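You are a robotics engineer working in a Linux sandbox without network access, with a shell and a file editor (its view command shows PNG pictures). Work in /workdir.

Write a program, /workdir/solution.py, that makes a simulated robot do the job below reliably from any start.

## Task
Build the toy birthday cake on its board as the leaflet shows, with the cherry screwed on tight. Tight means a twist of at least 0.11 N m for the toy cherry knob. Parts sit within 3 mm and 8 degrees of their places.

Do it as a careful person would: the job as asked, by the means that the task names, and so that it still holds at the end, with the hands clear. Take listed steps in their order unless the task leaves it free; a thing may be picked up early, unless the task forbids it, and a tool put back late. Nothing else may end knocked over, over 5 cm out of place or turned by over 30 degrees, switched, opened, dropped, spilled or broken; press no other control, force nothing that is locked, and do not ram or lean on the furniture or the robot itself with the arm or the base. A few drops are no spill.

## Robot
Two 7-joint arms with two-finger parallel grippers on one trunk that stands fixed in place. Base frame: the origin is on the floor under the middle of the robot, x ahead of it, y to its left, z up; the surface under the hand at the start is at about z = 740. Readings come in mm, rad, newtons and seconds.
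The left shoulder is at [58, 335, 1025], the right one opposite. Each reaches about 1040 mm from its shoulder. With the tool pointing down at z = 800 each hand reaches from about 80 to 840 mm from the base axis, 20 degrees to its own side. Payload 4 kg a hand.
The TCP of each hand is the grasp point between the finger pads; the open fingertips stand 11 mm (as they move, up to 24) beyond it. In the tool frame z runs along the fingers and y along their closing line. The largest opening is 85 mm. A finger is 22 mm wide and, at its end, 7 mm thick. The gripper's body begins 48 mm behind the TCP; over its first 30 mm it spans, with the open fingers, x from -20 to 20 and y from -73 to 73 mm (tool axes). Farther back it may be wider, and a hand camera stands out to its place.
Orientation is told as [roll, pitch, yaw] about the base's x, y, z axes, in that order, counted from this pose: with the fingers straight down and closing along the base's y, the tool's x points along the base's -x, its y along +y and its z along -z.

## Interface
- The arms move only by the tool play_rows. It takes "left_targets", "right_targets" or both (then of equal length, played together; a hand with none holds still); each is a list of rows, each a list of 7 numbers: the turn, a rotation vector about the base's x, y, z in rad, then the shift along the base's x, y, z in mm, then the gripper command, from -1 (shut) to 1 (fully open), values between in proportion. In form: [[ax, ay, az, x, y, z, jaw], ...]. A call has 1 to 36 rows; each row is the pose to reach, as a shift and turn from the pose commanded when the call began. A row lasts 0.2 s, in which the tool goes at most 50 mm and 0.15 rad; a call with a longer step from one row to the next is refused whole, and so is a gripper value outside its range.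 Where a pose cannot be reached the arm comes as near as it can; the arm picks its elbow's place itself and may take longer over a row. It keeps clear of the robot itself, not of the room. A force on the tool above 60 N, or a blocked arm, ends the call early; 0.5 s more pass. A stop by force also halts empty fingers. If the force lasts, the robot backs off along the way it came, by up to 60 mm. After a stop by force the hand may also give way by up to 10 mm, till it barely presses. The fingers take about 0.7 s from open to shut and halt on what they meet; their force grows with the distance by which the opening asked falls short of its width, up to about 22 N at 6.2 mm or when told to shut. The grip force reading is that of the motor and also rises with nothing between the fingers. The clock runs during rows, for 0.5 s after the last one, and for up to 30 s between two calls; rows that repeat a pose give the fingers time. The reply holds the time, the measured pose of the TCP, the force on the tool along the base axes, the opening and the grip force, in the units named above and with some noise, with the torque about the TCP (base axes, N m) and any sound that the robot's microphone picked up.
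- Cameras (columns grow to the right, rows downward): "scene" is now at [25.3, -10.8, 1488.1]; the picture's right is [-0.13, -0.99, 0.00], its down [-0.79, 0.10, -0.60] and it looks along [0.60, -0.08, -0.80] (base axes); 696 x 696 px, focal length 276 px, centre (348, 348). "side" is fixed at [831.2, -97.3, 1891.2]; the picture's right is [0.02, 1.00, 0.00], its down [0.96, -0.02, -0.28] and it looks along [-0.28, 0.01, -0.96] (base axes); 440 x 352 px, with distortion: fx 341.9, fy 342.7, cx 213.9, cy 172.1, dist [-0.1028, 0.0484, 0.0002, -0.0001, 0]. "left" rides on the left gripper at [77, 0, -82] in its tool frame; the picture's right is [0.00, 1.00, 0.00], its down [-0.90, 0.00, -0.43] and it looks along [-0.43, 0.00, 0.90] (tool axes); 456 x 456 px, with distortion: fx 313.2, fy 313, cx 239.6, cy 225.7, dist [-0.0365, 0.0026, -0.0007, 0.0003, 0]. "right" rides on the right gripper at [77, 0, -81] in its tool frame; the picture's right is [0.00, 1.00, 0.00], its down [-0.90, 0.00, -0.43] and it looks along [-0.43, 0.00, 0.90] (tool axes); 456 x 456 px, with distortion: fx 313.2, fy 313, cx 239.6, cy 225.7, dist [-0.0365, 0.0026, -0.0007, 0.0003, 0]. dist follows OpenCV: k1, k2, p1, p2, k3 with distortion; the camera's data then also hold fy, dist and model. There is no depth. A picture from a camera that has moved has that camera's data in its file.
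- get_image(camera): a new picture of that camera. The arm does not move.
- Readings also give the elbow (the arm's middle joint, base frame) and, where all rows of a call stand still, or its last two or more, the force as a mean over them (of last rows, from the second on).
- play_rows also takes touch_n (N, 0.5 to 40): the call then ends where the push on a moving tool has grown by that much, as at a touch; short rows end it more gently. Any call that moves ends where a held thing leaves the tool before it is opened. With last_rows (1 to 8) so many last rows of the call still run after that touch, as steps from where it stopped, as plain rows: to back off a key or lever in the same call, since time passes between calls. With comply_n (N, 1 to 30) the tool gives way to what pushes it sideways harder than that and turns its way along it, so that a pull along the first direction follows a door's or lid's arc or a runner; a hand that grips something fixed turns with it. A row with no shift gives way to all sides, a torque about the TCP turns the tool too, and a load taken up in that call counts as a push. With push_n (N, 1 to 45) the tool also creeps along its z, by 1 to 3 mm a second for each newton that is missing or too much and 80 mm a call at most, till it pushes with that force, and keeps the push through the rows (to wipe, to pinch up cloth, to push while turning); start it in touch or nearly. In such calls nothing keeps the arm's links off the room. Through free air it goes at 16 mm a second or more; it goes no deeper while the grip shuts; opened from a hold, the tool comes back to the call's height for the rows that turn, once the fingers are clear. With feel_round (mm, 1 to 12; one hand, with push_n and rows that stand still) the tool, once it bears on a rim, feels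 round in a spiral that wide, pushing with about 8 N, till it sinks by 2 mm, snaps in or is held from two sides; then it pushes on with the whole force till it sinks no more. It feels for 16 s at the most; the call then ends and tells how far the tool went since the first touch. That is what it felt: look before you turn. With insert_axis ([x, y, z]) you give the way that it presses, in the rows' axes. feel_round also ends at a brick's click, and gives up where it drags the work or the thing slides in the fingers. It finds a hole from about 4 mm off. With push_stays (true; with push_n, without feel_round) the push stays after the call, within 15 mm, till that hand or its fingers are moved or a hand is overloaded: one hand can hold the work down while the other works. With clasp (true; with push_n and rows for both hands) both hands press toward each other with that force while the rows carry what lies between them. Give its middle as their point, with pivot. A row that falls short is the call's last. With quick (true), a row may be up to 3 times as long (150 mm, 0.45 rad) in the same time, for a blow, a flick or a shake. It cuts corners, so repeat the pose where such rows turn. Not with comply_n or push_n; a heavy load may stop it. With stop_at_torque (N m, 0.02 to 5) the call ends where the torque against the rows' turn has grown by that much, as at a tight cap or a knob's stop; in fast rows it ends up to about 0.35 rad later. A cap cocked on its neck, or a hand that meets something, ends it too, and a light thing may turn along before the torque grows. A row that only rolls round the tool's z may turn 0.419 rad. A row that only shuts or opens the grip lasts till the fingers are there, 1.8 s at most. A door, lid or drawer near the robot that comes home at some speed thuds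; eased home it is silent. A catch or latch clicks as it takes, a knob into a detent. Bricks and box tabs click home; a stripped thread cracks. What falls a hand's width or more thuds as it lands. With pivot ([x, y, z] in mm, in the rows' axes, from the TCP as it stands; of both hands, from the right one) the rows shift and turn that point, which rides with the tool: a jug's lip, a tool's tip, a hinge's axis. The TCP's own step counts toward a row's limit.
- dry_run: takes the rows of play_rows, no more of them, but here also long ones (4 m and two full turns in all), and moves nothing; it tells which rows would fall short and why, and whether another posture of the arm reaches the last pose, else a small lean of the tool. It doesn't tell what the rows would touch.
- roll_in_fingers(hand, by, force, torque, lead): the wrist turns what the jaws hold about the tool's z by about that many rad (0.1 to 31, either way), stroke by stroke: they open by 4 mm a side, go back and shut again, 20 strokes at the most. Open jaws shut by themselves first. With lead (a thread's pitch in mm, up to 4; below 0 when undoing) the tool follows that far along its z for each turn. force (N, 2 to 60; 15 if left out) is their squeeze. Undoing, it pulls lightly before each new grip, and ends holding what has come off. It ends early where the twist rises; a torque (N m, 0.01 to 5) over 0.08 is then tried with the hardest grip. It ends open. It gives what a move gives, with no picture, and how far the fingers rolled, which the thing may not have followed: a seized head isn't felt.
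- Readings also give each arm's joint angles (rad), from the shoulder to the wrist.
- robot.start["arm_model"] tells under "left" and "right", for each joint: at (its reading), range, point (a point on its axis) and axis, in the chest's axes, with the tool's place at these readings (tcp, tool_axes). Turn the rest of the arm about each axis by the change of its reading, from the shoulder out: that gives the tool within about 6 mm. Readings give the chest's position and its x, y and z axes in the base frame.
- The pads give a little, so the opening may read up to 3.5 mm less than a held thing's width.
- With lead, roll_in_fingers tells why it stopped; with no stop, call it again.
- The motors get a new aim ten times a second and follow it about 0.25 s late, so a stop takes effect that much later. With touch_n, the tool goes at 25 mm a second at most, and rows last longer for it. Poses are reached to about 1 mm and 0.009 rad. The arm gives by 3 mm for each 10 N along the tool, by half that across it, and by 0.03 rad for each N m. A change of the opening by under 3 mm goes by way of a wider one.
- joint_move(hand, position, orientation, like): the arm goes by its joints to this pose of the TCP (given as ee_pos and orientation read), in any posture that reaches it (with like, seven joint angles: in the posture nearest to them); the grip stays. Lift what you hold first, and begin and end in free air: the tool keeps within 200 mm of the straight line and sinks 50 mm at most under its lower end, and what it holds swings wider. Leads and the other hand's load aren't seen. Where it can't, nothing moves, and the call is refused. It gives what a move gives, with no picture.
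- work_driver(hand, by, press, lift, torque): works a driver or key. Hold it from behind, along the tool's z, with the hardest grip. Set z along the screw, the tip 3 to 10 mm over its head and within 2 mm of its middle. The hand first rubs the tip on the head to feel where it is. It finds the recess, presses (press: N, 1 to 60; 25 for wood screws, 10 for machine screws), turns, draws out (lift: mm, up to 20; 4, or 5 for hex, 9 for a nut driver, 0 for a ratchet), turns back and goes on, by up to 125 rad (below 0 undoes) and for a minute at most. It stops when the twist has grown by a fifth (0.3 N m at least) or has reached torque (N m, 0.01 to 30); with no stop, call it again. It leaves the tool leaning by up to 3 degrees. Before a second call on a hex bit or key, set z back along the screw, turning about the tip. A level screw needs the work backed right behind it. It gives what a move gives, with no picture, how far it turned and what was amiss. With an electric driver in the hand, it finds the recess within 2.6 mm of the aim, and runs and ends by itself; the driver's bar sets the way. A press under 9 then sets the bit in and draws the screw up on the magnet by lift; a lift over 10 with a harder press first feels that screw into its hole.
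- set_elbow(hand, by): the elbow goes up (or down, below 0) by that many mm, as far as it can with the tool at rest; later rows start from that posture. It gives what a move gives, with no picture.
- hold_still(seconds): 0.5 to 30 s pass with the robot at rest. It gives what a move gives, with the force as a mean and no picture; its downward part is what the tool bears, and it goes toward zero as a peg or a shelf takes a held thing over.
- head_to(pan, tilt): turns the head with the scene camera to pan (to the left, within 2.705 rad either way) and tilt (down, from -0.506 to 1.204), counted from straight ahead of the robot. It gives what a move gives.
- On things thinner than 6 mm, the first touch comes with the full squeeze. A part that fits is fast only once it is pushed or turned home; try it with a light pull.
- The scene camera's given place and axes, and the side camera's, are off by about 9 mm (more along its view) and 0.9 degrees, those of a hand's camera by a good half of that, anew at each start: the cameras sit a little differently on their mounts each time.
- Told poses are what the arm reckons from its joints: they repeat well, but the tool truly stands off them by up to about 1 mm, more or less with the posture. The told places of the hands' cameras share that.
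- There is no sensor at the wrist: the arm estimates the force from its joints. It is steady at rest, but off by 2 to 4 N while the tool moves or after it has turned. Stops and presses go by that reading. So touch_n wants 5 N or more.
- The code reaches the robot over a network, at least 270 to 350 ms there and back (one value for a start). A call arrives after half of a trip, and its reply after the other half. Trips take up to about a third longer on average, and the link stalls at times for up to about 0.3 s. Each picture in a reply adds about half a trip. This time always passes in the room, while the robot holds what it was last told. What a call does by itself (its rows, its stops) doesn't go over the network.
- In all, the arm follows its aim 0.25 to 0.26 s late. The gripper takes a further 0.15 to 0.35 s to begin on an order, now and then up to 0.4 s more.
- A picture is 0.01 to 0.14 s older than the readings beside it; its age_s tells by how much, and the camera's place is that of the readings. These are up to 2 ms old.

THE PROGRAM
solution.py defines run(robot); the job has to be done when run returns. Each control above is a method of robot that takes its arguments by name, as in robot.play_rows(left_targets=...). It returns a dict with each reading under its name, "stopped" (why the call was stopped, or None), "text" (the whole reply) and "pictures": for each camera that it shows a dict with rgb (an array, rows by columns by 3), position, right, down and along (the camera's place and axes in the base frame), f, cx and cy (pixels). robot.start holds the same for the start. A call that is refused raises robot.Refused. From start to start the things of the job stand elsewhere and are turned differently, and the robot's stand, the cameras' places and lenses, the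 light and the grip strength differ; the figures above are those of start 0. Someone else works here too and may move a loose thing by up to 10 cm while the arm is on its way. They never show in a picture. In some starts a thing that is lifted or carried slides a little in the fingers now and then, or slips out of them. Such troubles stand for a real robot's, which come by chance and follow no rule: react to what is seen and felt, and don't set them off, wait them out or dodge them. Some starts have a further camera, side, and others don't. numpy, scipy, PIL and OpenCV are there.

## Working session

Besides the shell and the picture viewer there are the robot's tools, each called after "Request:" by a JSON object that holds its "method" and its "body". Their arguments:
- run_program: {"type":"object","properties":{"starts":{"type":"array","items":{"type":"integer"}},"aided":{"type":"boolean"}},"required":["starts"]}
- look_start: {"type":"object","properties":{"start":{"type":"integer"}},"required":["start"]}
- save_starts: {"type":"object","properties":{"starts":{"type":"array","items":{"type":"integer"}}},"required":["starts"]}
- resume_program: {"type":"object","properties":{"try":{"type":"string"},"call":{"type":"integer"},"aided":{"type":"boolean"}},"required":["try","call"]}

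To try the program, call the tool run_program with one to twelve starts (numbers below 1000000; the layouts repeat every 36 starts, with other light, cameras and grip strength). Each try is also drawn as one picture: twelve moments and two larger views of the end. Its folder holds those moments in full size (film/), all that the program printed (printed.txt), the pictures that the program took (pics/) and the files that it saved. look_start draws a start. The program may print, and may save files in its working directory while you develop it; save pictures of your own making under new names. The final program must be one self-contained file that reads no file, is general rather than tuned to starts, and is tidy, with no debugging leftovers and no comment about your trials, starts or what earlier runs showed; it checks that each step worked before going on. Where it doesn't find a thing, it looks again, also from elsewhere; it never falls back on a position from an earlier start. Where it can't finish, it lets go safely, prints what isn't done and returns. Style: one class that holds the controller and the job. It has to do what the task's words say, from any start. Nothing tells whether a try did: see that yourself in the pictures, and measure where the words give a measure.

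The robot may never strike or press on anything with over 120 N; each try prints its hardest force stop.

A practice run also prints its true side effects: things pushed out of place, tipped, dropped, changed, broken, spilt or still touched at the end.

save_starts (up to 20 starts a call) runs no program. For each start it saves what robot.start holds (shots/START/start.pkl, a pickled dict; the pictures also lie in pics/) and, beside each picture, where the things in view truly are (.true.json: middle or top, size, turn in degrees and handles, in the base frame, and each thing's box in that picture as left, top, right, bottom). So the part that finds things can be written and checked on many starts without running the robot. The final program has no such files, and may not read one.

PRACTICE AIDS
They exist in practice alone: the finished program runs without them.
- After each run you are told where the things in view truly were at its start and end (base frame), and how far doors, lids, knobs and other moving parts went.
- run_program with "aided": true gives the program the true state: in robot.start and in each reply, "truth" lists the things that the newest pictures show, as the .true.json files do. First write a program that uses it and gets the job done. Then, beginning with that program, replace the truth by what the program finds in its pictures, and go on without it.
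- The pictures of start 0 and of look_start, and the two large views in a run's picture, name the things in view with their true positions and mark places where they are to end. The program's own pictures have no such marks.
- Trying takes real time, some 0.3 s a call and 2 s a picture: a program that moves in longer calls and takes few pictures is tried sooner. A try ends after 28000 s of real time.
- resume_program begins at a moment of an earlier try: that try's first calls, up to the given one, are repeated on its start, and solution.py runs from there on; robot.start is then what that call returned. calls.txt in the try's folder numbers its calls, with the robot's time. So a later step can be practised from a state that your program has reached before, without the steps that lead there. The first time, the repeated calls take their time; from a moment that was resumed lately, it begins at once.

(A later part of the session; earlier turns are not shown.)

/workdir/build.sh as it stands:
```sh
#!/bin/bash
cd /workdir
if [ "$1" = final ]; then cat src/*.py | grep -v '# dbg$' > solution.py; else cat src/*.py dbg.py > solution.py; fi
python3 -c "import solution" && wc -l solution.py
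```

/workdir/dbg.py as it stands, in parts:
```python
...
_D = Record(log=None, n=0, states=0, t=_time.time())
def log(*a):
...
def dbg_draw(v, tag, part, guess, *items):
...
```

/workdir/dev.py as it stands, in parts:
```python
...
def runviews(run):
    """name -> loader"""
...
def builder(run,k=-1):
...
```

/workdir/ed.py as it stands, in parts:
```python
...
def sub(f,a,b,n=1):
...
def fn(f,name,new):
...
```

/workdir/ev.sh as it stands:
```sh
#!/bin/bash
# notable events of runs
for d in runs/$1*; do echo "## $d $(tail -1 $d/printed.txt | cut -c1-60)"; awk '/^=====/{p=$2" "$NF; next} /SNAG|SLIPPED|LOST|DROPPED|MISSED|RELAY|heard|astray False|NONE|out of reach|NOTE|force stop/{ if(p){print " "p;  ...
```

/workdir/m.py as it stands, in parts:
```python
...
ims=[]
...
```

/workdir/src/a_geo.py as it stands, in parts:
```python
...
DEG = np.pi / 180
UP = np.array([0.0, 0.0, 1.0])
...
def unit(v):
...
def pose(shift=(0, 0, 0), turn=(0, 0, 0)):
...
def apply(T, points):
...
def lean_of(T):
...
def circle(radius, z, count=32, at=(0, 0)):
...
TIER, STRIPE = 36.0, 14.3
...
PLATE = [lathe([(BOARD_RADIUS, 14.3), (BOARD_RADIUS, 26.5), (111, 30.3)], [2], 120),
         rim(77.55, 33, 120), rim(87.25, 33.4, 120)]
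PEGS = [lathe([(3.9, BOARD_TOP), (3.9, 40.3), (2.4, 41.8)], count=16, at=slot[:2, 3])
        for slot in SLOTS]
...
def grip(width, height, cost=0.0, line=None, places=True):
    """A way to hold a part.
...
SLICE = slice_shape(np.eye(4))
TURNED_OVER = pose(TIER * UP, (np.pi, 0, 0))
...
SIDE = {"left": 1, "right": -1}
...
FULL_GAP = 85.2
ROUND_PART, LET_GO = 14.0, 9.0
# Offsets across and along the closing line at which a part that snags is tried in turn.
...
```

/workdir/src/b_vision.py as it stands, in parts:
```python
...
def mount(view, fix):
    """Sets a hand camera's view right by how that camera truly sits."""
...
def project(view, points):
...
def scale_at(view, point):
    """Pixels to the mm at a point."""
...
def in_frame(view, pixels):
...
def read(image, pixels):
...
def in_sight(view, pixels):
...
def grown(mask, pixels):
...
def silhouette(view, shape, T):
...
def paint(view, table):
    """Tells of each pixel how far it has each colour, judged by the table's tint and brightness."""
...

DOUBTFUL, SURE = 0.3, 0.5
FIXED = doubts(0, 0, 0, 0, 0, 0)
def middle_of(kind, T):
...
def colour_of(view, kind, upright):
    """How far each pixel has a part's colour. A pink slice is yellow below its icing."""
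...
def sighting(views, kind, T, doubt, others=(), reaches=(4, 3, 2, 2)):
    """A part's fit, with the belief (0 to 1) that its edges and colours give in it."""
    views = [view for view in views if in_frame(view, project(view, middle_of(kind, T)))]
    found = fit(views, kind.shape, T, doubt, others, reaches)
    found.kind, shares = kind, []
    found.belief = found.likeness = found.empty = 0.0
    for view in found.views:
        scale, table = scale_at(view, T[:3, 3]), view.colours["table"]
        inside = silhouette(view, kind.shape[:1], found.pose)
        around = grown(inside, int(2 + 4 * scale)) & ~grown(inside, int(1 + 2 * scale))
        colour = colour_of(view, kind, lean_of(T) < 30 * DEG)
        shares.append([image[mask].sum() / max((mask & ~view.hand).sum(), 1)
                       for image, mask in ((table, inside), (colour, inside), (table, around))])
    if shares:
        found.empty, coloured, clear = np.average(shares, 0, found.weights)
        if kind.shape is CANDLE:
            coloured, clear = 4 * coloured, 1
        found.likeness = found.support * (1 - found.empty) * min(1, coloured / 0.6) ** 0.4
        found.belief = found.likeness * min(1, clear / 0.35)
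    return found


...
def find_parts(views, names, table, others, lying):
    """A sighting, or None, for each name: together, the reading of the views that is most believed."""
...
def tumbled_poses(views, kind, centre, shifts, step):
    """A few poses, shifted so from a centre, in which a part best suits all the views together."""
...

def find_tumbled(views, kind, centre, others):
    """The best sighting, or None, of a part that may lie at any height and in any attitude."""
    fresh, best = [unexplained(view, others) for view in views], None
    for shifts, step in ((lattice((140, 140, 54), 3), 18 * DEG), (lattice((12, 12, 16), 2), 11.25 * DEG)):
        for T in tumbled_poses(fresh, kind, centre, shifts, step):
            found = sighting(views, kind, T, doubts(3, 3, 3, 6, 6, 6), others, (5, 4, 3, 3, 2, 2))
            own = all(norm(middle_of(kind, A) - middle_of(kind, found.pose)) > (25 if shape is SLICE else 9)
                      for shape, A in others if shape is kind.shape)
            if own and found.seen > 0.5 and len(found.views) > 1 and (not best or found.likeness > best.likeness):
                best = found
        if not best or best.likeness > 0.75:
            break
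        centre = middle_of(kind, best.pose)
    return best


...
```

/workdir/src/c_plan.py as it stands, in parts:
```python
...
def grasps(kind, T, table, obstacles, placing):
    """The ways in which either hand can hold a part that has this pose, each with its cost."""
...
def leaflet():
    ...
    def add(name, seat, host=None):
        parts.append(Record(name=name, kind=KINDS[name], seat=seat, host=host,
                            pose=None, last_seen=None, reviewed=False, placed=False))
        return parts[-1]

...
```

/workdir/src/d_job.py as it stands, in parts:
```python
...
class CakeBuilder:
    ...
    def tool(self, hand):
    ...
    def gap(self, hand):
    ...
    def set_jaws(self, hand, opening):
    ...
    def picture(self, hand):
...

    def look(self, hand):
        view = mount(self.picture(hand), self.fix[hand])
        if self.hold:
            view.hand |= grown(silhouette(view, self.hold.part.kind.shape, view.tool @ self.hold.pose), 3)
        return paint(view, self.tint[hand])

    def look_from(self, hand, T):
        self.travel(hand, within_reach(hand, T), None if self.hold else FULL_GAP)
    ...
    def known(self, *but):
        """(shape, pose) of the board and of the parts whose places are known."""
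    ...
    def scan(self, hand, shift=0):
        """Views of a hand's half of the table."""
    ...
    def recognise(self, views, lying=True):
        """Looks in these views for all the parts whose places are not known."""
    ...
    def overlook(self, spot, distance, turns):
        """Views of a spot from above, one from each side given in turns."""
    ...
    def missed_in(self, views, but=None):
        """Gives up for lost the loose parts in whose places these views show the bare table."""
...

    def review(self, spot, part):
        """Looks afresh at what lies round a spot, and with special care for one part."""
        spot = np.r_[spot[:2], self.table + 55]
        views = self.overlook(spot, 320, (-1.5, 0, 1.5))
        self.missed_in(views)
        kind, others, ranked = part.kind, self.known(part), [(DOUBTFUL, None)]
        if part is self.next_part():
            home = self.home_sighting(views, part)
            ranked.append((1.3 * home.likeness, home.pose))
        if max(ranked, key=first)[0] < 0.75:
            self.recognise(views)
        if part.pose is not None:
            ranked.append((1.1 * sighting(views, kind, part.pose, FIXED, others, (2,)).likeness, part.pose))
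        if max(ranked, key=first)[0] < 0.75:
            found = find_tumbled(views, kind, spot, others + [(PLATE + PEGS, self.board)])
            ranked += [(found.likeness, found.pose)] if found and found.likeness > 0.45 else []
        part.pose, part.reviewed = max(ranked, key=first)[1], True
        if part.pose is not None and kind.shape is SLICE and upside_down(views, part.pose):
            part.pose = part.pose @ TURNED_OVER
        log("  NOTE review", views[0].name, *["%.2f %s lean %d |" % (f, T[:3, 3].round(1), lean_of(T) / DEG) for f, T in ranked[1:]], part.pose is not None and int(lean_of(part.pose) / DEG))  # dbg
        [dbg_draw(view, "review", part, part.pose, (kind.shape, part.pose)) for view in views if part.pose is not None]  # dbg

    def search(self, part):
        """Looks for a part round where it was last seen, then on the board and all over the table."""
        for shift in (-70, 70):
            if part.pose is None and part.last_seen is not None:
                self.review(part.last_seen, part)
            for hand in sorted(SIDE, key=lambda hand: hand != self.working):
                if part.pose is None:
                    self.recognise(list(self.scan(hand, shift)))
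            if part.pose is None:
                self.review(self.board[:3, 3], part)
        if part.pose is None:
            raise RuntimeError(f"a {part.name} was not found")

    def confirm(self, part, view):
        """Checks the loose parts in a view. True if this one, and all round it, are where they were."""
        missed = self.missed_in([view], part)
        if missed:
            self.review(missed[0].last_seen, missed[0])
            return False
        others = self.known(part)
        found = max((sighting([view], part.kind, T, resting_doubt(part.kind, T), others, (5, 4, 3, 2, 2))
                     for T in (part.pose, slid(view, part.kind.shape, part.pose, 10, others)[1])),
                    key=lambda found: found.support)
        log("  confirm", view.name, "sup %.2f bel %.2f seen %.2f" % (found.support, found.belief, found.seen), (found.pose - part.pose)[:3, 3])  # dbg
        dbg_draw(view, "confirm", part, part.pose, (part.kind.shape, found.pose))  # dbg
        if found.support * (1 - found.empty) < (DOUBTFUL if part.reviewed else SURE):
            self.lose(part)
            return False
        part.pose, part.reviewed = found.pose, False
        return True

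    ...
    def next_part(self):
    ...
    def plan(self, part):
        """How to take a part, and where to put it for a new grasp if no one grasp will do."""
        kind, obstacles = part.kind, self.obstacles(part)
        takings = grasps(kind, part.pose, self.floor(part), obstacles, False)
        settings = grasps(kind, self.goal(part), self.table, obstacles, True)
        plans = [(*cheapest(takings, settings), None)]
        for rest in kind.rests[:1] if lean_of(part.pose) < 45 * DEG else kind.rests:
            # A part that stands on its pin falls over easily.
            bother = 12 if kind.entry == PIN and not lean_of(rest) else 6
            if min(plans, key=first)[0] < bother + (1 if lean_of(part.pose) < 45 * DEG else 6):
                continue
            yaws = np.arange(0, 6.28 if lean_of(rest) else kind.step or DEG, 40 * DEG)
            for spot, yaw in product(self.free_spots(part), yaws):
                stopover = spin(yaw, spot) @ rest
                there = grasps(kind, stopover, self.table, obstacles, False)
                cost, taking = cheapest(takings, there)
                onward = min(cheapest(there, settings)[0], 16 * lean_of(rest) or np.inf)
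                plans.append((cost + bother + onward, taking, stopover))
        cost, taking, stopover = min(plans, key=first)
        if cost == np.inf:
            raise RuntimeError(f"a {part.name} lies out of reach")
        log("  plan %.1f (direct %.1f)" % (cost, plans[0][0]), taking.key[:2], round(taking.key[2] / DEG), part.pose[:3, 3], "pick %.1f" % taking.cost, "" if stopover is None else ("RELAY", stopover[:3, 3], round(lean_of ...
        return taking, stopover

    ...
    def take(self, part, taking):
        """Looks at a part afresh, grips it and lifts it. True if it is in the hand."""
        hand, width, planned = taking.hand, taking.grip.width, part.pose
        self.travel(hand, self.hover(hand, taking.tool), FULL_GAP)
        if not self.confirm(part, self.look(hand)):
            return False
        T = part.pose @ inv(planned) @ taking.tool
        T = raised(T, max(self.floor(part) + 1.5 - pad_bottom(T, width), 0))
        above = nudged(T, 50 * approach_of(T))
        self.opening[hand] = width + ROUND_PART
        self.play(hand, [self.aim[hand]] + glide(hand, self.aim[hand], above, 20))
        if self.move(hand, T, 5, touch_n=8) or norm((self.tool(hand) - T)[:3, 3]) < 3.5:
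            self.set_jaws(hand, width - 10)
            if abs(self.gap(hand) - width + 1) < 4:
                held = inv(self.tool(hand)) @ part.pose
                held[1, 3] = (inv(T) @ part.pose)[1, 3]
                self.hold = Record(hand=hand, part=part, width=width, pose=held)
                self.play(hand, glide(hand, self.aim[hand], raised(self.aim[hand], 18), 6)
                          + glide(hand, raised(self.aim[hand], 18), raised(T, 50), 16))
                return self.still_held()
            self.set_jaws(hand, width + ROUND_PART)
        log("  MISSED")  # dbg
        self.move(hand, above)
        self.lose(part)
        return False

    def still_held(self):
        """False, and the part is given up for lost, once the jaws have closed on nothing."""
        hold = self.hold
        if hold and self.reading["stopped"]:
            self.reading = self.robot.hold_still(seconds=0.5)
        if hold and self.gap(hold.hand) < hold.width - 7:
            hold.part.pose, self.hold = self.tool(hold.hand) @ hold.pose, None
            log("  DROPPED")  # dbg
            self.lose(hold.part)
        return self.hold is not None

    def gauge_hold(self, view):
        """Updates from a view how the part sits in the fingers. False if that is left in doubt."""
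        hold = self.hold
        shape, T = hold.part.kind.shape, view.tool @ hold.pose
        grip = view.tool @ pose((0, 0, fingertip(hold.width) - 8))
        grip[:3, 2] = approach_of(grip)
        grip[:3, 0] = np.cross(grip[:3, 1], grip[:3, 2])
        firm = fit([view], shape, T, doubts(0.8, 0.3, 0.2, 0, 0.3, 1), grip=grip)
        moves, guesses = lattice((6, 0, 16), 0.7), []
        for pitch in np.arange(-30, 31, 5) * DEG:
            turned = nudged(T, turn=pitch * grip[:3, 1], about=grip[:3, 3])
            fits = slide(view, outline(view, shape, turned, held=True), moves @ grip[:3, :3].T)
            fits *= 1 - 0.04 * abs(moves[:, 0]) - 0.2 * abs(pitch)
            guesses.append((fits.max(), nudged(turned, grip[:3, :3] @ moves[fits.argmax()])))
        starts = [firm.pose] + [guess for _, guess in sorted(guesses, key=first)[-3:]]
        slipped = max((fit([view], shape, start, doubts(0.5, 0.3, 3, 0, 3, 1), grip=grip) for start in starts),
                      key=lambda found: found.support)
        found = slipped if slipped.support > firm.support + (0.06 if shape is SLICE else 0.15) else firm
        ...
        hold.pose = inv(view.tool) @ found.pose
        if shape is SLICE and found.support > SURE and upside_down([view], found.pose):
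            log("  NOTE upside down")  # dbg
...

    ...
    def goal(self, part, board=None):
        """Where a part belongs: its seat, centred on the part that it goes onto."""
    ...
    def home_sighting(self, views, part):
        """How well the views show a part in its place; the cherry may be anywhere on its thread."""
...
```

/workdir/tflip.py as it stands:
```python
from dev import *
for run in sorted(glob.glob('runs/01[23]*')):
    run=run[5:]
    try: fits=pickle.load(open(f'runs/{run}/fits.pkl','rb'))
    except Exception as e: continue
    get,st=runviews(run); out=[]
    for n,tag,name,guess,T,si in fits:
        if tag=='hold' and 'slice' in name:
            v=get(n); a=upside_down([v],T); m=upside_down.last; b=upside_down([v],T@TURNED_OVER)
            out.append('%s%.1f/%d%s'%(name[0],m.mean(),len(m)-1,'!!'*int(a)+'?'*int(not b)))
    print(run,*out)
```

```bash
cd /workdir && cat > t.py <<'E'
from ed import *
V,J,P,G='b_vision.py','d_job.py','c_plan.py','a_geo.py'
fn(V,'upside_down','''
def upside_down(views, kind, T):
    """Whether a slice's pink icing, or its cream stripe, shows its top where this pose has its foot."""
    foot = np.split(SLICE[0].corners, 2)[0]
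    sides, normals = (foot + np.roll(foot, -1, 0)) / 2, SLICE[0].normals[:-2]
    marks, images = sides + STRIPE * UP, [view.tone[..., 2] / 4 for view in views]
    if kind.colour == "pink":
        marks = np.r_[sides + (TIER - 4) * UP, circle(14, TIER, 6)]
        normals, images = np.r_[normals, [UP] * 6], [view.colours["pink"] - view.colours["yellow"] for view in views]
    lead = T[2, 2] / 2
    for (view, image), (sign, way) in product(zip(views, images), ((1, T), (-1, T @ TURNED_OVER))):
        points = apply(way, marks)
        facing = (normals @ way[:3, :3].T * unit(view.camera[:3, 3] - points)).sum(1)
        pixels = project(view, points[facing * scale_at(view, T[:3, 3]) > 0.5])
        lead += sign * read(image, pixels[in_sight(view, pixels)]).sum()
    upside_down.last = np.round(lead, 1)  # dbg
    return lead < 0
''')
sub(J,'upside_down(views, part.pose)','upside_down(views, kind, part.pose)')
sub(J,'upside_down([view], found.pose)','upside_down([view], hold.part.kind, found.pose)')
sub(V,'''        colour = colour_of(view, kind, lean_of(T) < 30 * DEG)
        shares.append([image[mask].sum() / max((mask & ~view.hand).sum(), 1)
                       for image, mask in ((table, inside), (colour, inside), (table, around))])
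    if shares:
        found.empty, coloured, clear = np.average(shares, 0, found.weights)
''','''        shares.append([image[mask].sum() / max((mask & ~view.hand).sum(), 1) for image, mask in (
            (table, inside), (table, around), (view.colours[kind.colour], inside),
            (colour_of(view, kind, lean_of(T) < 30 * DEG), inside))])
    if shares:
        found.empty, clear, own, coloured = np.average(shares, 0, found.weights)
        if lean_of(T) < 150 * DEG:
            coloured = min(coloured, 5 * own)
''')
sub(V,'''        for T in tumbled_poses(fresh, kind, centre, shifts, step):
''','''        for T in tumbled_poses(fresh, kind, centre, shifts, step):
            T = T @ TURNED_OVER if kind.shape is SLICE and upside_down(views, kind, T) else T
''')
sub(V,'def find_tumbled(views, kind, centre, others):','def find_tumbled(views, kind, centre, table, others):')
sub(V,'''            own = all(norm(middle_of(kind, A) - middle_of(kind, found.pose)) > (25 if shape is SLICE else 9)
                      for shape, A in others if shape is kind.shape)
            if own and found.seen > 0.5 and len(found.views) > 1 and (not best or found.likeness > best.likeness):
''','''            possible = apply(found.pose, kind.cloud)[:, 2].min() > table - 5 and all(
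                norm(middle_of(kind, A - found.pose)) > (25 if shape is SLICE else 7)
                for shape, A in others if shape is kind.shape)
            shown = found.seen > 0.5 and len(found.views) > 1
            if possible and shown and (not best or found.likeness > best.likeness):
''')
fn(J,'look','''
    def look(self, hand):
        view = paint(mount(self.picture(hand), self.fix[hand]), self.tint[hand])
        if self.hold:
            view.hand |= grown(silhouette(view, self.hold.part.kind.shape, view.tool @ self.hold.pose), 3)
        return view
''')
sub(V,'read(image, pixels[in_sight(view, pixels)]).sum()','read(image, pixels[in_frame(view, pixels)]).sum()')
fn(J,'review','''
    def review(self, spot, part):
        """Looks afresh at what lies round a spot. Gives (how sure, pose or None) for one lost part."""
        spot = np.r_[spot[:2], self.table + 55]
        views = self.overlook(spot, 320, (-1.5, 0, 1.5))
        self.missed_in(views)
        kind, ranked = part.kind, [(DOUBTFUL, None)]
        if part is self.next_part():
            home = self.home_sighting(views, part)
            ranked.append((1.3 * home.likeness, home.pose))
        if max(ranked, key=first)[0] < CERTAIN:
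            self.recognise(views)
        if part.pose is not None:
            ranked.append((1.1 * sighting(views, kind, part.pose, FIXED, self.known(part), (2,)).likeness, part.pose))
        if max(ranked, key=first)[0] < CERTAIN:
            found = find_tumbled(views, kind, spot, self.table, self.known(part) + [(PLATE + PEGS, self.board)])
            ranked += [(found.likeness, found.pose)] if found and found.likeness > 0.45 else []
        (sureness, T), part.pose = max(ranked, key=first), None
        if T is not None and kind.shape is SLICE and upside_down(views, kind, T):
            T = T @ TURNED_OVER
        log("  NOTE review", views[0].name, *["%.2f %s lean %d |" % (f, T[:3, 3].round(1), lean_of(T) / DEG) for f, T in ranked[1:]], T is not None and int(lean_of(T) / DEG))  # dbg
        [dbg_draw(view, "review", part, T, (kind.shape, T)) for view in views if T is not None]  # dbg
        dbg_guard()  # dbg
        return sureness, T

    def leads(self, part, shift):
        """The spots at which a lost part may be: where it was, what a scan shows, and the board."""
        if part.last_seen is not None:
            yield part.last_seen
        for hand in sorted(SIDE, key=lambda hand: hand != self.working):
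            self.recognise(list(self.scan(hand, shift)))
            if part.pose is not None:
                spot, part.pose = part.pose[:3, 3], None
                yield spot
        yield self.board[:3, 3]
''')
fn(J,'search','''
    def search(self, part):
        best = (0, None)
        for shift in (-70, 70):
            for spot in self.leads(part, shift):
                best = max(best, self.review(spot, part), key=first)
                if best[0] > CERTAIN - 0.1:
                    break
            if best[0] > SURE:
                break
        part.pose, part.reviewed = best[1], True
        if part.pose is None:
            raise RuntimeError(f"a {part.name} was not found")
''')
sub(J,'self.review(missed[0].last_seen, missed[0])','missed[0].pose = self.review(missed[0].last_seen, missed[0])[1]')
sub(V,'DOUBTFUL, SURE = 0.3, 0.5','DOUBTFUL, SURE, CERTAIN = 0.3, 0.5, 0.75')
sub(V,'best.likeness > 0.75','best.likeness > CERTAIN')
E
python3 t.py; cat >> dbg.py <<'E'
def dbg_guard():
    _D.rev = (_D.states, getattr(_D, 'rev', (0, 0))[1] * (getattr(_D, 'rev', (0, 0))[0] == _D.states) + 1)
    if _D.rev[1] > 4: raise RuntimeError('debug guard')
E
./build.sh; sed -i 's/a=upside_down(\[v\],T); m=upside_down.last; b=upside_down(\[v\],T@TURNED_OVER)/a=upside_down([v],KINDS[name],T); m=upside_down.last; b=upside_down([v],KINDS[name],T@TURNED_OVER)/; s/m.mean(),len(m)-1,/m,0,/; s/01\[23\]/01[237]/' tflip.py; export OMP_NUM_THREADS=1; python3 tflip.py; cat > t.py <<'E'
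from dev import *
import time
for run,k,n,spot in (('017_start6',1,2,(505,21)),('017_start6',1,8,(620,102)),('017_start6',1,24,(707,357)),('015_start6',1,2,(532,79))):
    get,st=runviews(run)
    s=builder(run,k); part=s.next_part(); views=[get(n+i) for i in range(3)]
    t=time.time(); f=find_parts(views,[part.name],s.table,s.known(part),True)[0]
    print('   table',round(time.time()-t,1),f and (round(f.belief,2),round(f.support,2),f.pose[:3,3],round(lean_of(f.pose)/DEG),upside_down(views,part.kind,f.pose),upside_down.last))
    if n!=8: continue
    import cProfile,pstats; pr=cProfile.Profile(); pr.enable()
    t=time.time(); f=find_tumbled(views,part.kind,np.array([*spot,795.]),s.table,s.known(part)+[(PLATE+PEGS,s.board)])
    pr.disable(); pstats.Stats(pr).sort_stats('tottime').print_stats(6)
    print(part.name,round(time.time()-t,1),f and (round(f.likeness,2),round(f.support,2),f.pose[:3,3],round(lean_of(f.pose)/DEG),upside_down(views,part.kind,f.pose),upside_down.last))
E
python3 t.py | grep -v '^$' | cut -c1-160
```

```text
1727 solution.py
013_start1 c0.5/0 c2.0/0 c2.1/0 p5.8/0 p4.7/0 p7.0/0 p7.5/0 p7.5/0
013_start22 c2.1/0 c2.5/0 c1.4/0 p7.5/0 p4.6/0 p15.2/0 p5.2/0
013_start3 c2.6/0 c1.4/0 c0.5/0 c0.5/0 p7.4/0 p4.2/0 p5.6/0 p7.5/0
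013_start4 c2.5/0 c1.9/0 c2.8/0 p7.4/0 p5.0/0 p7.5/0
013_start5 c2.6/0 c2.6/0 c2.6/0 c2.7/0 c0.5/0 c2.7/0 c2.8/0 p7.5/0 p1.8/0 p4.1/0 p8.0/0 p3.4/0 p4.1/0 p3.3/0 p8.0/0 p3.5/0 p0.5/0 p1.4/0 p8.0/0 p4.4/0 p2.5/0 p-0.6/0!!? p7.9/0
013_start6 c2.7/0 c2.8/0 c1.6/0 c1.6/0 p7.7/0 p3.6/0 p7.0/0
017_start6 p-7.0/0!!?
   table 3.2 (np.float64(0.89), 0.89, array([425.19, -26.2 , 775.63]), 180, np.False_, np.float64(17.5))
   table 4.3 (np.float64(0.39), 0.42, array([726.63, 357.02, 775.56]), 180, np.False_, np.float64(1.5))
         7382975 function calls in 54.289 seconds
   Ordered by: internal time
   List reduced from 243 to 6 due to restriction <6>
   ncalls  tottime  percall  cumtime  percall filename:lineno(function)
        1   28.928   28.928   49.645   49.645 /workdir/src/b_vision.py:438(tumbled_poses)
     4680   15.324    0.003   15.324    0.003 {method 'take' of 'numpy.ndarray' objects}
    36081    1.453    0.000    5.383    0.000 /workdir/src/b_vision.py:83(hidden)
     5172    1.013    0.000    8.331    0.002 /workdir/src/b_vision.py:96(outline)
   302043    0.869    0.000    0.869    0.000 {method 'reduce' of 'numpy.ufunc' objects}
    20490    0.636    0.000    0.911    0.000 /workdir/src/b_vision.py:32(project)
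pink slice 54.3 (np.float64(0.88), 0.88, array([620.57, 102.34, 805.62]), 179, np.False_, np.float64(17.5))
   table 11.1 (np.float64(0.51), 0.57, array([820.87,  61.65, 775.56]), 180, np.True_, np.float64(-0.5))
   table 2.5 (np.float64(0.76), 0.8, array([472.66,  78.43, 765.25]), 90, np.False_, np.float64(23.3))
```

Request:
{"method": "resume_program", "body": {"try": "013_start6", "call": 131}}

```text
start 6: the program ran to its end; ended at 898 s after 211 calls; force stops 0; side effects: none; picture: runs/018_start6/film.png
truly, at the start (base frame, mm): chocolate toy slice middle [601.0, 239.0, 758.0], turned 58.0 degrees; pink toy slice middle [393.0, -61.0, 758.0], turned 85.0 degrees; chocolate toy slice middle [543.0, 365.0, 758.0], turned -112.0 degrees; pink toy slice middle [693.0, -415.0, 758.0], turned 103.0 degrees; chocolate toy slice middle [445.0, 83.0, 758.0], turned -113.0 degrees; pink toy slice middle [468.0, 253.0, 758.0], turned -24.0 degrees; six-sided toy cake core middle [340.0, -227.0, 793.0], turned 5.0 degrees; toy sponge disc middle [532.0, -165.0, 747.0], turned -120.0 degrees; toy jam disc middle [695.0, -315.0, 744.0], turned -101.0 degrees; toy cream disc middle [648.0, -215.0, 744.0], turned 153.0 degrees; toy sponge disc middle [834.0, -304.0, 747.0], turned 54.0 degrees; toy icing disc middle [528.0, -309.0, 746.0], turned -42.0 degrees; toy berry middle [631.0, 317.0, 761.0], turned 70.0 degrees; toy candle middle [725.0, 385.0, 783.0], turned -90.0 degrees; toy berry middle [702.0, 546.0, 761.0], turned -159.0 degrees; toy candle middle [725.0, 305.0, 783.0], turned -90.0 degrees
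truly, at the end (base frame, mm): chocolate toy slice middle [576.0, 76.0, 788.0], turned 150.0 degrees; pink toy slice middle [620.0, 101.0, 788.0], turned 90.0 degrees; chocolate toy slice middle [621.0, -1.0, 788.0], turned -90.0 degrees; pink toy slice middle [756.0, -101.0, 765.0], turned -81.0 degrees; chocolate toy slice middle [664.0, 76.0, 788.0], turned 29.0 degrees; pink toy slice middle [576.0, 24.0, 788.0], turned -150.0 degrees; six-sided toy cake core middle [340.0, -227.0, 793.0], turned 5.0 degrees; toy sponge disc middle [532.0, -165.0, 747.0], turned -120.0 degrees; toy jam disc middle [695.0, -315.0, 744.0], turned -101.0 degrees; toy cream disc middle [648.0, -215.0, 744.0], turned 153.0 degrees; toy sponge disc middle [834.0, -304.0, 747.0], turned 54.0 degrees; toy icing disc middle [528.0, -309.0, 746.0], turned -42.0 degrees; toy berry middle [631.0, 317.0, 761.0], turned 70.0 degrees; toy candle middle [725.0, 385.0, 783.0], turned -90.0 degrees; toy berry middle [702.0, 546.0, 761.0], turned -159.0 degrees; toy candle middle [725.0, 305.0, 783.0], turned -90.0 degrees
Stopped: debug guard
Not done: pink slice, core, sponge disc, jam disc, cream disc, sponge disc, icing disc, cherry, berry, berry, berry, candle, candle, candle
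```

```bash
cd /workdir && sed -i 's/|DROPPED//' ev.sh && ./ev.sh 018
```

```text
## runs/018_start6 Not done: pink slice, core, sponge disc, jam disc, cream dis
 pink 294.7
  NOTE emulated drop at 140 mm [506.2  21.3 844.2]
  LOST pink slice [506.2  21.3 844.2]
  NOTE review p2 0.00 [620.  102.5 769.7] lean 0 | 0.77 [422.6 -96.6 765.3] lean 89 | 90
  plan 14.1 (direct inf) ('right', 0) -60 [458.5 -99.4 765.3] pick 3.9 ('RELAY', array([380. ,  90. , 739.6]), 0)
 pink 443.9
  NOTE emulated drop at 44 mm [556.3  62.9 844.8]
  LOST pink slice [556.3  62.9 844.8]
  NOTE review p11 0.28 [574.9  22.6 769.7] lean 0 | 0.37 [707.6 355.2 775.6] lean 180 | 0.88 [561.7  58.6 806.1] lean 0 | 0
  SNAG 32.7 32.3 30.7 29.6
 pink 586.0
  NOTE emulated drop at 48 mm [669.3 -24.8 844.4]
  LOST pink slice [669.3 -24.8 844.4]
  NOTE review p18 0.00 [665.2  23.5 769.6] lean 0 | 0.99 [ 771.9 -100.1  765.3] lean 89 | 89
  plan 17.4 (direct inf) ('right', 2) -60 [ 771.9 -100.1  765.3] pick 5.7 ('RELAY', array([390. ,   0. , 739.6]), 0)
  MISSED
  LOST pink slice [771.8 -99.6 765.3]
  NOTE review p22 0.00 [666.3  25.  769.6] lean 0 | 1.02 [772.4 -99.7 765.3] lean 89 | 89
  plan 17.3 (direct inf) ('right', 2) -60 [772.4 -99.7 765.3] pick 5.7 ('RELAY', array([390. ,   0. , 739.6]), 0)
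  MISSED
  LOST pink slice [772.  -99.5 765.1]
  NOTE review p26 0.00 [666.3  24.6 769.6] lean 0 | 1.02 [773.3 -99.7 765.3] lean 89 | 89
  plan 17.3 (direct inf) ('right', 2) -60 [773.3 -99.7 765.3] pick 5.7 ('RELAY', array([390. ,   0. , 739.6]), 0)
  MISSED
  LOST pink slice [773.1 -99.3 765.2]
  NOTE review p30 0.00 [666.3  24.9 769.6] lean 0 | 1.02 [773.9 -99.5 765.3] lean 89 | 89
  plan 17.3 (direct inf) ('right', 2) -60 [773.9 -99.5 765.3] pick 5.7 ('RELAY', array([390. ,   0. , 739.6]), 0)
  MISSED
  LOST pink slice [773.9 -99.  765.2]
  NOTE review p34 0.00 [666.3  24.9 769.6] lean 0 | 1.02 [ 738.8 -105.2  765.3] lean 90 | 89
```

```bash
cd /workdir && grep -B4 MISSED runs/018_start6/log.txt | head -11 | cut -c1-210; python3 m.py 018 3 450 18 19 21
```

```text
      . 665.3 r 2 [ 749.2 -142.4  821.5] e [ 0.  -0.4  0.5] F [-1.4  1.8 -2. ] Tz -0.22 gap 78.8 f 0.1
      . 668.4 r 11 [ 745.4 -117.7  778.2] e [-0.5  0.5  0.1] F [ 1.8 -1.6  2.1] Tz 0.03 gap 78.8 f 0.1 8
      . 670.7 r 2 [ 745.2 -117.5  778.3] e [0.6 0.  2.2] F [ 1.  -1.7  3.8] Tz -0.02 gap 59.9 f 11.2
      . 672.4 r 2 [ 745.2 -117.5  778.3] e [-0.2  0.1  0. ] F [ 1.1 -0.4  1.4] Tz -0.11 gap 79.1 f 0.1
  MISSED
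--
      . 731.1 r 2 [ 749.5 -142.4  821.5] e [-0.2 -0.  -0. ] F [ 2.  -0.7 -1.2] Tz 0.02 gap 79.1 f 0.2
      . 734.0 r 10 [ 745.6 -117.7  778.2] e [ 0.1  0.6 -0. ] F [-0.9 -0.3  2.2] Tz -0.14 gap 79.1 f 0.1 8
      . 736.4 r 2 [ 745.7 -117.5  778.2] e [0.7 0.1 2.5] F [-0.1  0.9  5.5] Tz -0.13 gap 59.9 f 13.0
      . 738.0 r 2 [ 745.7 -117.5  778.2] e [ 0.1 -0.7 -0.2] F [-0.1  0.8  1.8] Tz -0.07 gap 79.1 f 0.0
  MISSED
```

View /workdir/v/a.png

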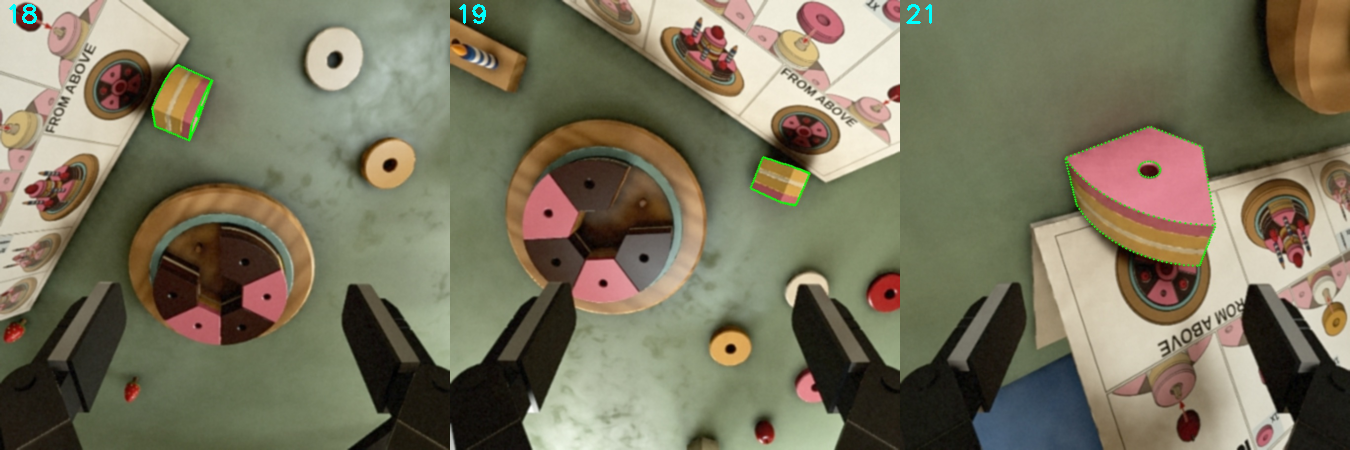

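```bash
cd /workdir && cat > t.py <<'E'
from ed import *
V,J,P,G='b_vision.py','d_job.py','c_plan.py','a_geo.py'
sub(G,'ROUND_PART, LET_GO = 14.0, 9.0','ROUND_PART, LET_GO, SQUEEZE = 14.0, 9.0, 13.0')
sub(J,'self.set_jaws(hand, width - 10)','self.set_jaws(hand, width - SQUEEZE)',2)
sub(J,'if abs(self.gap(hand) - width + 1) < 4:','if -(5 if taking.grip.places else 7) < self.gap(hand) - width < 3:')
sub(J,'hold.width - 7:','hold.width - 9:')
sub(J,'''        log("  MISSED")  # dbg
''','''        log("  MISSED")  # dbg
        part.misses.append(taking)
''')
sub(J,'''        settings = grasps(kind, self.goal(part)''','''        for taking, miss in product(takings, part.misses):
            taking.cost += 5 * (taking.grip is miss.grip and abs(taking.tool[:, 1] @ miss.tool[:, 1]) > 0.8)
        settings = grasps(kind, self.goal(part)''')
sub(P,'reviewed=False, placed=False','reviewed=False, misses=[], placed=False')
E
python3 t.py; sed -i 's/w - 10)/w - 13)/' dbg.py; ./build.sh
```

```text
1730 solution.py
```

Request:
{"method": "resume_program", "body": {"try": "013_start6", "call": 194}}

```text
start 6: the program ran to its end; ended at 1348 s after 426 calls; force stops 0; side effects: none; picture: runs/019_start6/film.png
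truly, at the start (base frame, mm): chocolate toy slice middle [601.0, 239.0, 758.0], turned 58.0 degrees; pink toy slice middle [393.0, -61.0, 758.0], turned 85.0 degrees; chocolate toy slice middle [543.0, 365.0, 758.0], turned -112.0 degrees; pink toy slice middle [693.0, -415.0, 758.0], turned 103.0 degrees; chocolate toy slice middle [445.0, 83.0, 758.0], turned -113.0 degrees; pink toy slice middle [468.0, 253.0, 758.0], turned -24.0 degrees; six-sided toy cake core middle [340.0, -227.0, 793.0], turned 5.0 degrees; toy sponge disc middle [532.0, -165.0, 747.0], turned -120.0 degrees; toy jam disc middle [695.0, -315.0, 744.0], turned -101.0 degrees; toy cream disc middle [648.0, -215.0, 744.0], turned 153.0 degrees; toy sponge disc middle [834.0, -304.0, 747.0], turned 54.0 degrees; toy icing disc middle [528.0, -309.0, 746.0], turned -42.0 degrees; toy berry middle [631.0, 317.0, 761.0], turned 70.0 degrees; toy candle middle [725.0, 385.0, 783.0], turned -90.0 degrees; toy berry middle [702.0, 546.0, 761.0], turned -159.0 degrees; toy candle middle [725.0, 305.0, 783.0], turned -90.0 degrees
truly, at the end (base frame, mm): chocolate toy slice middle [576.0, 75.0, 788.0], turned 150.0 degrees; pink toy slice middle [620.0, 101.0, 788.0], turned 90.0 degrees; chocolate toy slice middle [620.0, -1.0, 788.0], turned -90.0 degrees; pink toy slice middle [665.0, 24.0, 788.0], turned -29.0 degrees; chocolate toy slice middle [665.0, 76.0, 788.0], turned 31.0 degrees; pink toy slice middle [576.0, 24.0, 788.0], turned -150.0 degrees; six-sided toy cake core middle [621.0, 49.0, 823.0], turned 90.0 degrees; toy sponge disc middle [621.0, 49.0, 845.0], turned -84.0 degrees; toy jam disc middle [621.0, 49.0, 824.0], turned -55.0 degrees; toy cream disc middle [621.0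, 49.0, 833.0], turned 175.0 degrees; toy sponge disc middle [621.0, 49.0, 813.0], turned 9.0 degrees; toy icing disc middle [621.0, 49.0, 858.0], turned -22.0 degrees; toy berry middle [631.0, 317.0, 761.0], turned 70.0 degrees; toy candle middle [725.0, 385.0, 783.0], turned -90.0 degrees; toy berry middle [702.0, 546.0, 761.0], turned -159.0 degrees; toy candle middle [725.0, 305.0, 783.0], turned -90.0 degrees
Stopped: a cherry could not be made fast in its place
Not done: cherry, berry, berry, berry, candle, candle, candle
```

```bash
cd /workdir && ./ev.sh 019
```

```text
## runs/019_start6 Not done: cherry, berry, berry, berry, candle, candle, candl
 core 420.4
  NOTE emulated drop at 112 mm [539.6 -29.3 849.4]
  LOST core [539.6 -29.3 849.4]
  NOTE review p2 0.16 [619.6  50.  769.6] lean 0 | 0.93 [ 487.4 -100.5  765.4] lean 90 | 90
 sponge 518.3
  550.1 r 2 [663.2 -27.7 939.5] >> heard: thud
  NOTE emulated drop at 87 mm [665.5 -26.3 915.1]
  LOST sponge disc [665.5 -26.3 915.1]
  NOTE review p9 0.53 [620.2  49.1 805.6] lean 0 | 0.86 [699.4 -87.1 739.5] lean 0 | 0
 jam 606.1
  NOTE emulated drop at 28 mm [625.8  21.1 917.9]
  LOST jam disc [625.8  21.1 917.9]
  NOTE review p16 0.16 [620.3  49.1 819.5] lean 0 | 0.91 [ 653.3 -117.9  739.5] lean 0 | 0
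 cream 689.4
  723.1 r 2 [626.  -10.7 939.9] >> heard: thud
  NOTE emulated drop at 58 mm [626.3  -9.7 918.4]
  LOST cream disc [626.3  -9.7 918.4]
  found cream disc NONE
  NOTE review p23 0.15 [620.   49.1 828.4] lean 0 | 0.83 [625.6 -10.  805.5] lean 3 | 3
 sponge 787.0
  NOTE emulated drop at 25 mm [610.   25.3 915.8]
  LOST sponge disc [610.   25.3 915.8]
  NOTE review p30 0.31 [619.9  48.8 837.4] lean 0 | 0.88 [549.7 -91.3 739.5] lean 0 | 0
 icing 865.6
  895.3 r 2 [606.3  -7.6 939.4] >> heard: thud
  NOTE emulated drop at 56 mm [606.1  -6.2 916.6]
  LOST icing disc [606.1  -6.2 916.6]
  found icing disc NONE
  NOTE review p37 0.18 [620.2  48.9 851.4] lean 0 | 0.82 [605.4  -7.3 805.6] lean 3 | 3
  hold p41 0.67 [-0.3  0.   0.1] -0.1 0.89 [-0.6 -0.   0.8] -2.4 SLIPPED
 cherry 955.2
  983.8 r 2 [560.1 -54.1 939.4] >> heard: thud
  NOTE emulated drop at 119 mm [559.8 -55.2 913.1]
  LOST cherry [559.8 -55.2 913.1]
  found cherry NONE
  NOTE review p44 0.17 [619.9  48.8 870.2] lean 0 | False
  NOTE review p52 0.00 [620.3  48.6 863.4] lean 0 | 0.92 [ 479.5 -310.3  758.3] lean 109 | 109
  plan 36.8 (direct inf) ('right', 0) 112 [ 479.5 -310.3  758.3] pick 0.1 ('RELAY', array([390. ,  90. , 758.8]), 110)
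  hold p56 0.61 [1.  0.1 0.2] 0.0 0.87 [-1.   0.1  2.2] 2.5 SLIPPED
  plan 36.8 (direct inf) ('right', 0) 112 [389.9  89.8 759.9] pick 0.0 ('RELAY', array([390. ,  90. , 758.8]), 110)
  hold p58 0.60 [1.  0.  0.1] 0.0 0.88 [-0.1  0.   2. ] -0.3 SLIPPED
  plan 36.7 (direct inf) ('right', 0) 112 [390.3  89.7 759.8] pick 0.0 ('RELAY', array([390. ,  90. , 758.8]), 110)
  plan 36.7 (direct inf) ('right', 0) 112 [389.9  90.  758.9] pick 0.0 ('RELAY', array([390. ,  90. , 758.8]), 110)
  plan 36.8 (direct inf) ('right', 0) 112 [390.   89.9 758.5] pick 0.0 ('RELAY', array([390. ,  90. , 758.8]), 110)
  plan 36.7 (direct inf) ('right', 0) 112 [390.3  90.  759.1] pick 0.0 ('RELAY', array([390. ,  90. , 758.8]), 110)
  plan 36.7 (direct inf) ('right', 0) 112 [390.3  90.3 758.5] pick 0.0 ('RELAY', array([390. ,  90. , 758.8]), 110)
  plan 36.7 (direct inf) ('right', 0) 112 [390.1  89.8 758.7] pick 0.0 ('RELAY', array([390. ,  90. , 758.8]), 110)
  hold p70 0.63 [0.1 0.2 0.1] -0.0 0.82 [-1.  -0.1  1.8] -0.6 SLIPPED
  plan 36.7 (direct inf) ('right', 0) 112 [390.1  89.9 758.6] pick 0.0 ('RELAY', array([390. ,  90. , 758.8]), 110)
  hold p72 0.62 [0.4 0.  0.1] -0.0 0.86 [-1.1 -0.   2.1] 1.4 SLIPPED
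  plan 36.7 (direct inf) ('right', 0) 112 [390.   89.6 759.1] pick 0.0 ('RELAY', array([390. ,  90. , 758.8]), 110)
  plan 36.7 (direct inf) ('right', 0) 112 [390.   89.9 758.7] pick 0.0 ('RELAY', array([390. ,  90. , 758.8]), 110)
  hold p76 0.68 [ 0.5 -0.   0.1] 0.0 0.87 [-1.2  0.1  2. ] 2.2 SLIPPED
```

```bash
cd /workdir; ls; wc -l src/*.py dbg.py
```

```text
ba.py
ba2.py
ba3.py
ba4.py
base.py
build.sh
calls.sh
cs.py
dbg.py
dev.py
drops.json
ed.py
ev.sh
exp1.py
exp2.py
exp3.py
exphead.py
geo.py
grid.py
m.py
mont.py
old
pics
refine.py
resume.txt
runs
shots
solution.py
src
start0
stats.py
summ.py
t.py
t1.py
t2.py
t3.py
tcal.py
tdet.py
tflip.py
tplan.py
v
  342 src/a_geo.py
  502 src/b_vision.py
  128 src/c_plan.py
  691 src/d_job.py
   67 dbg.py
 1730 total
```

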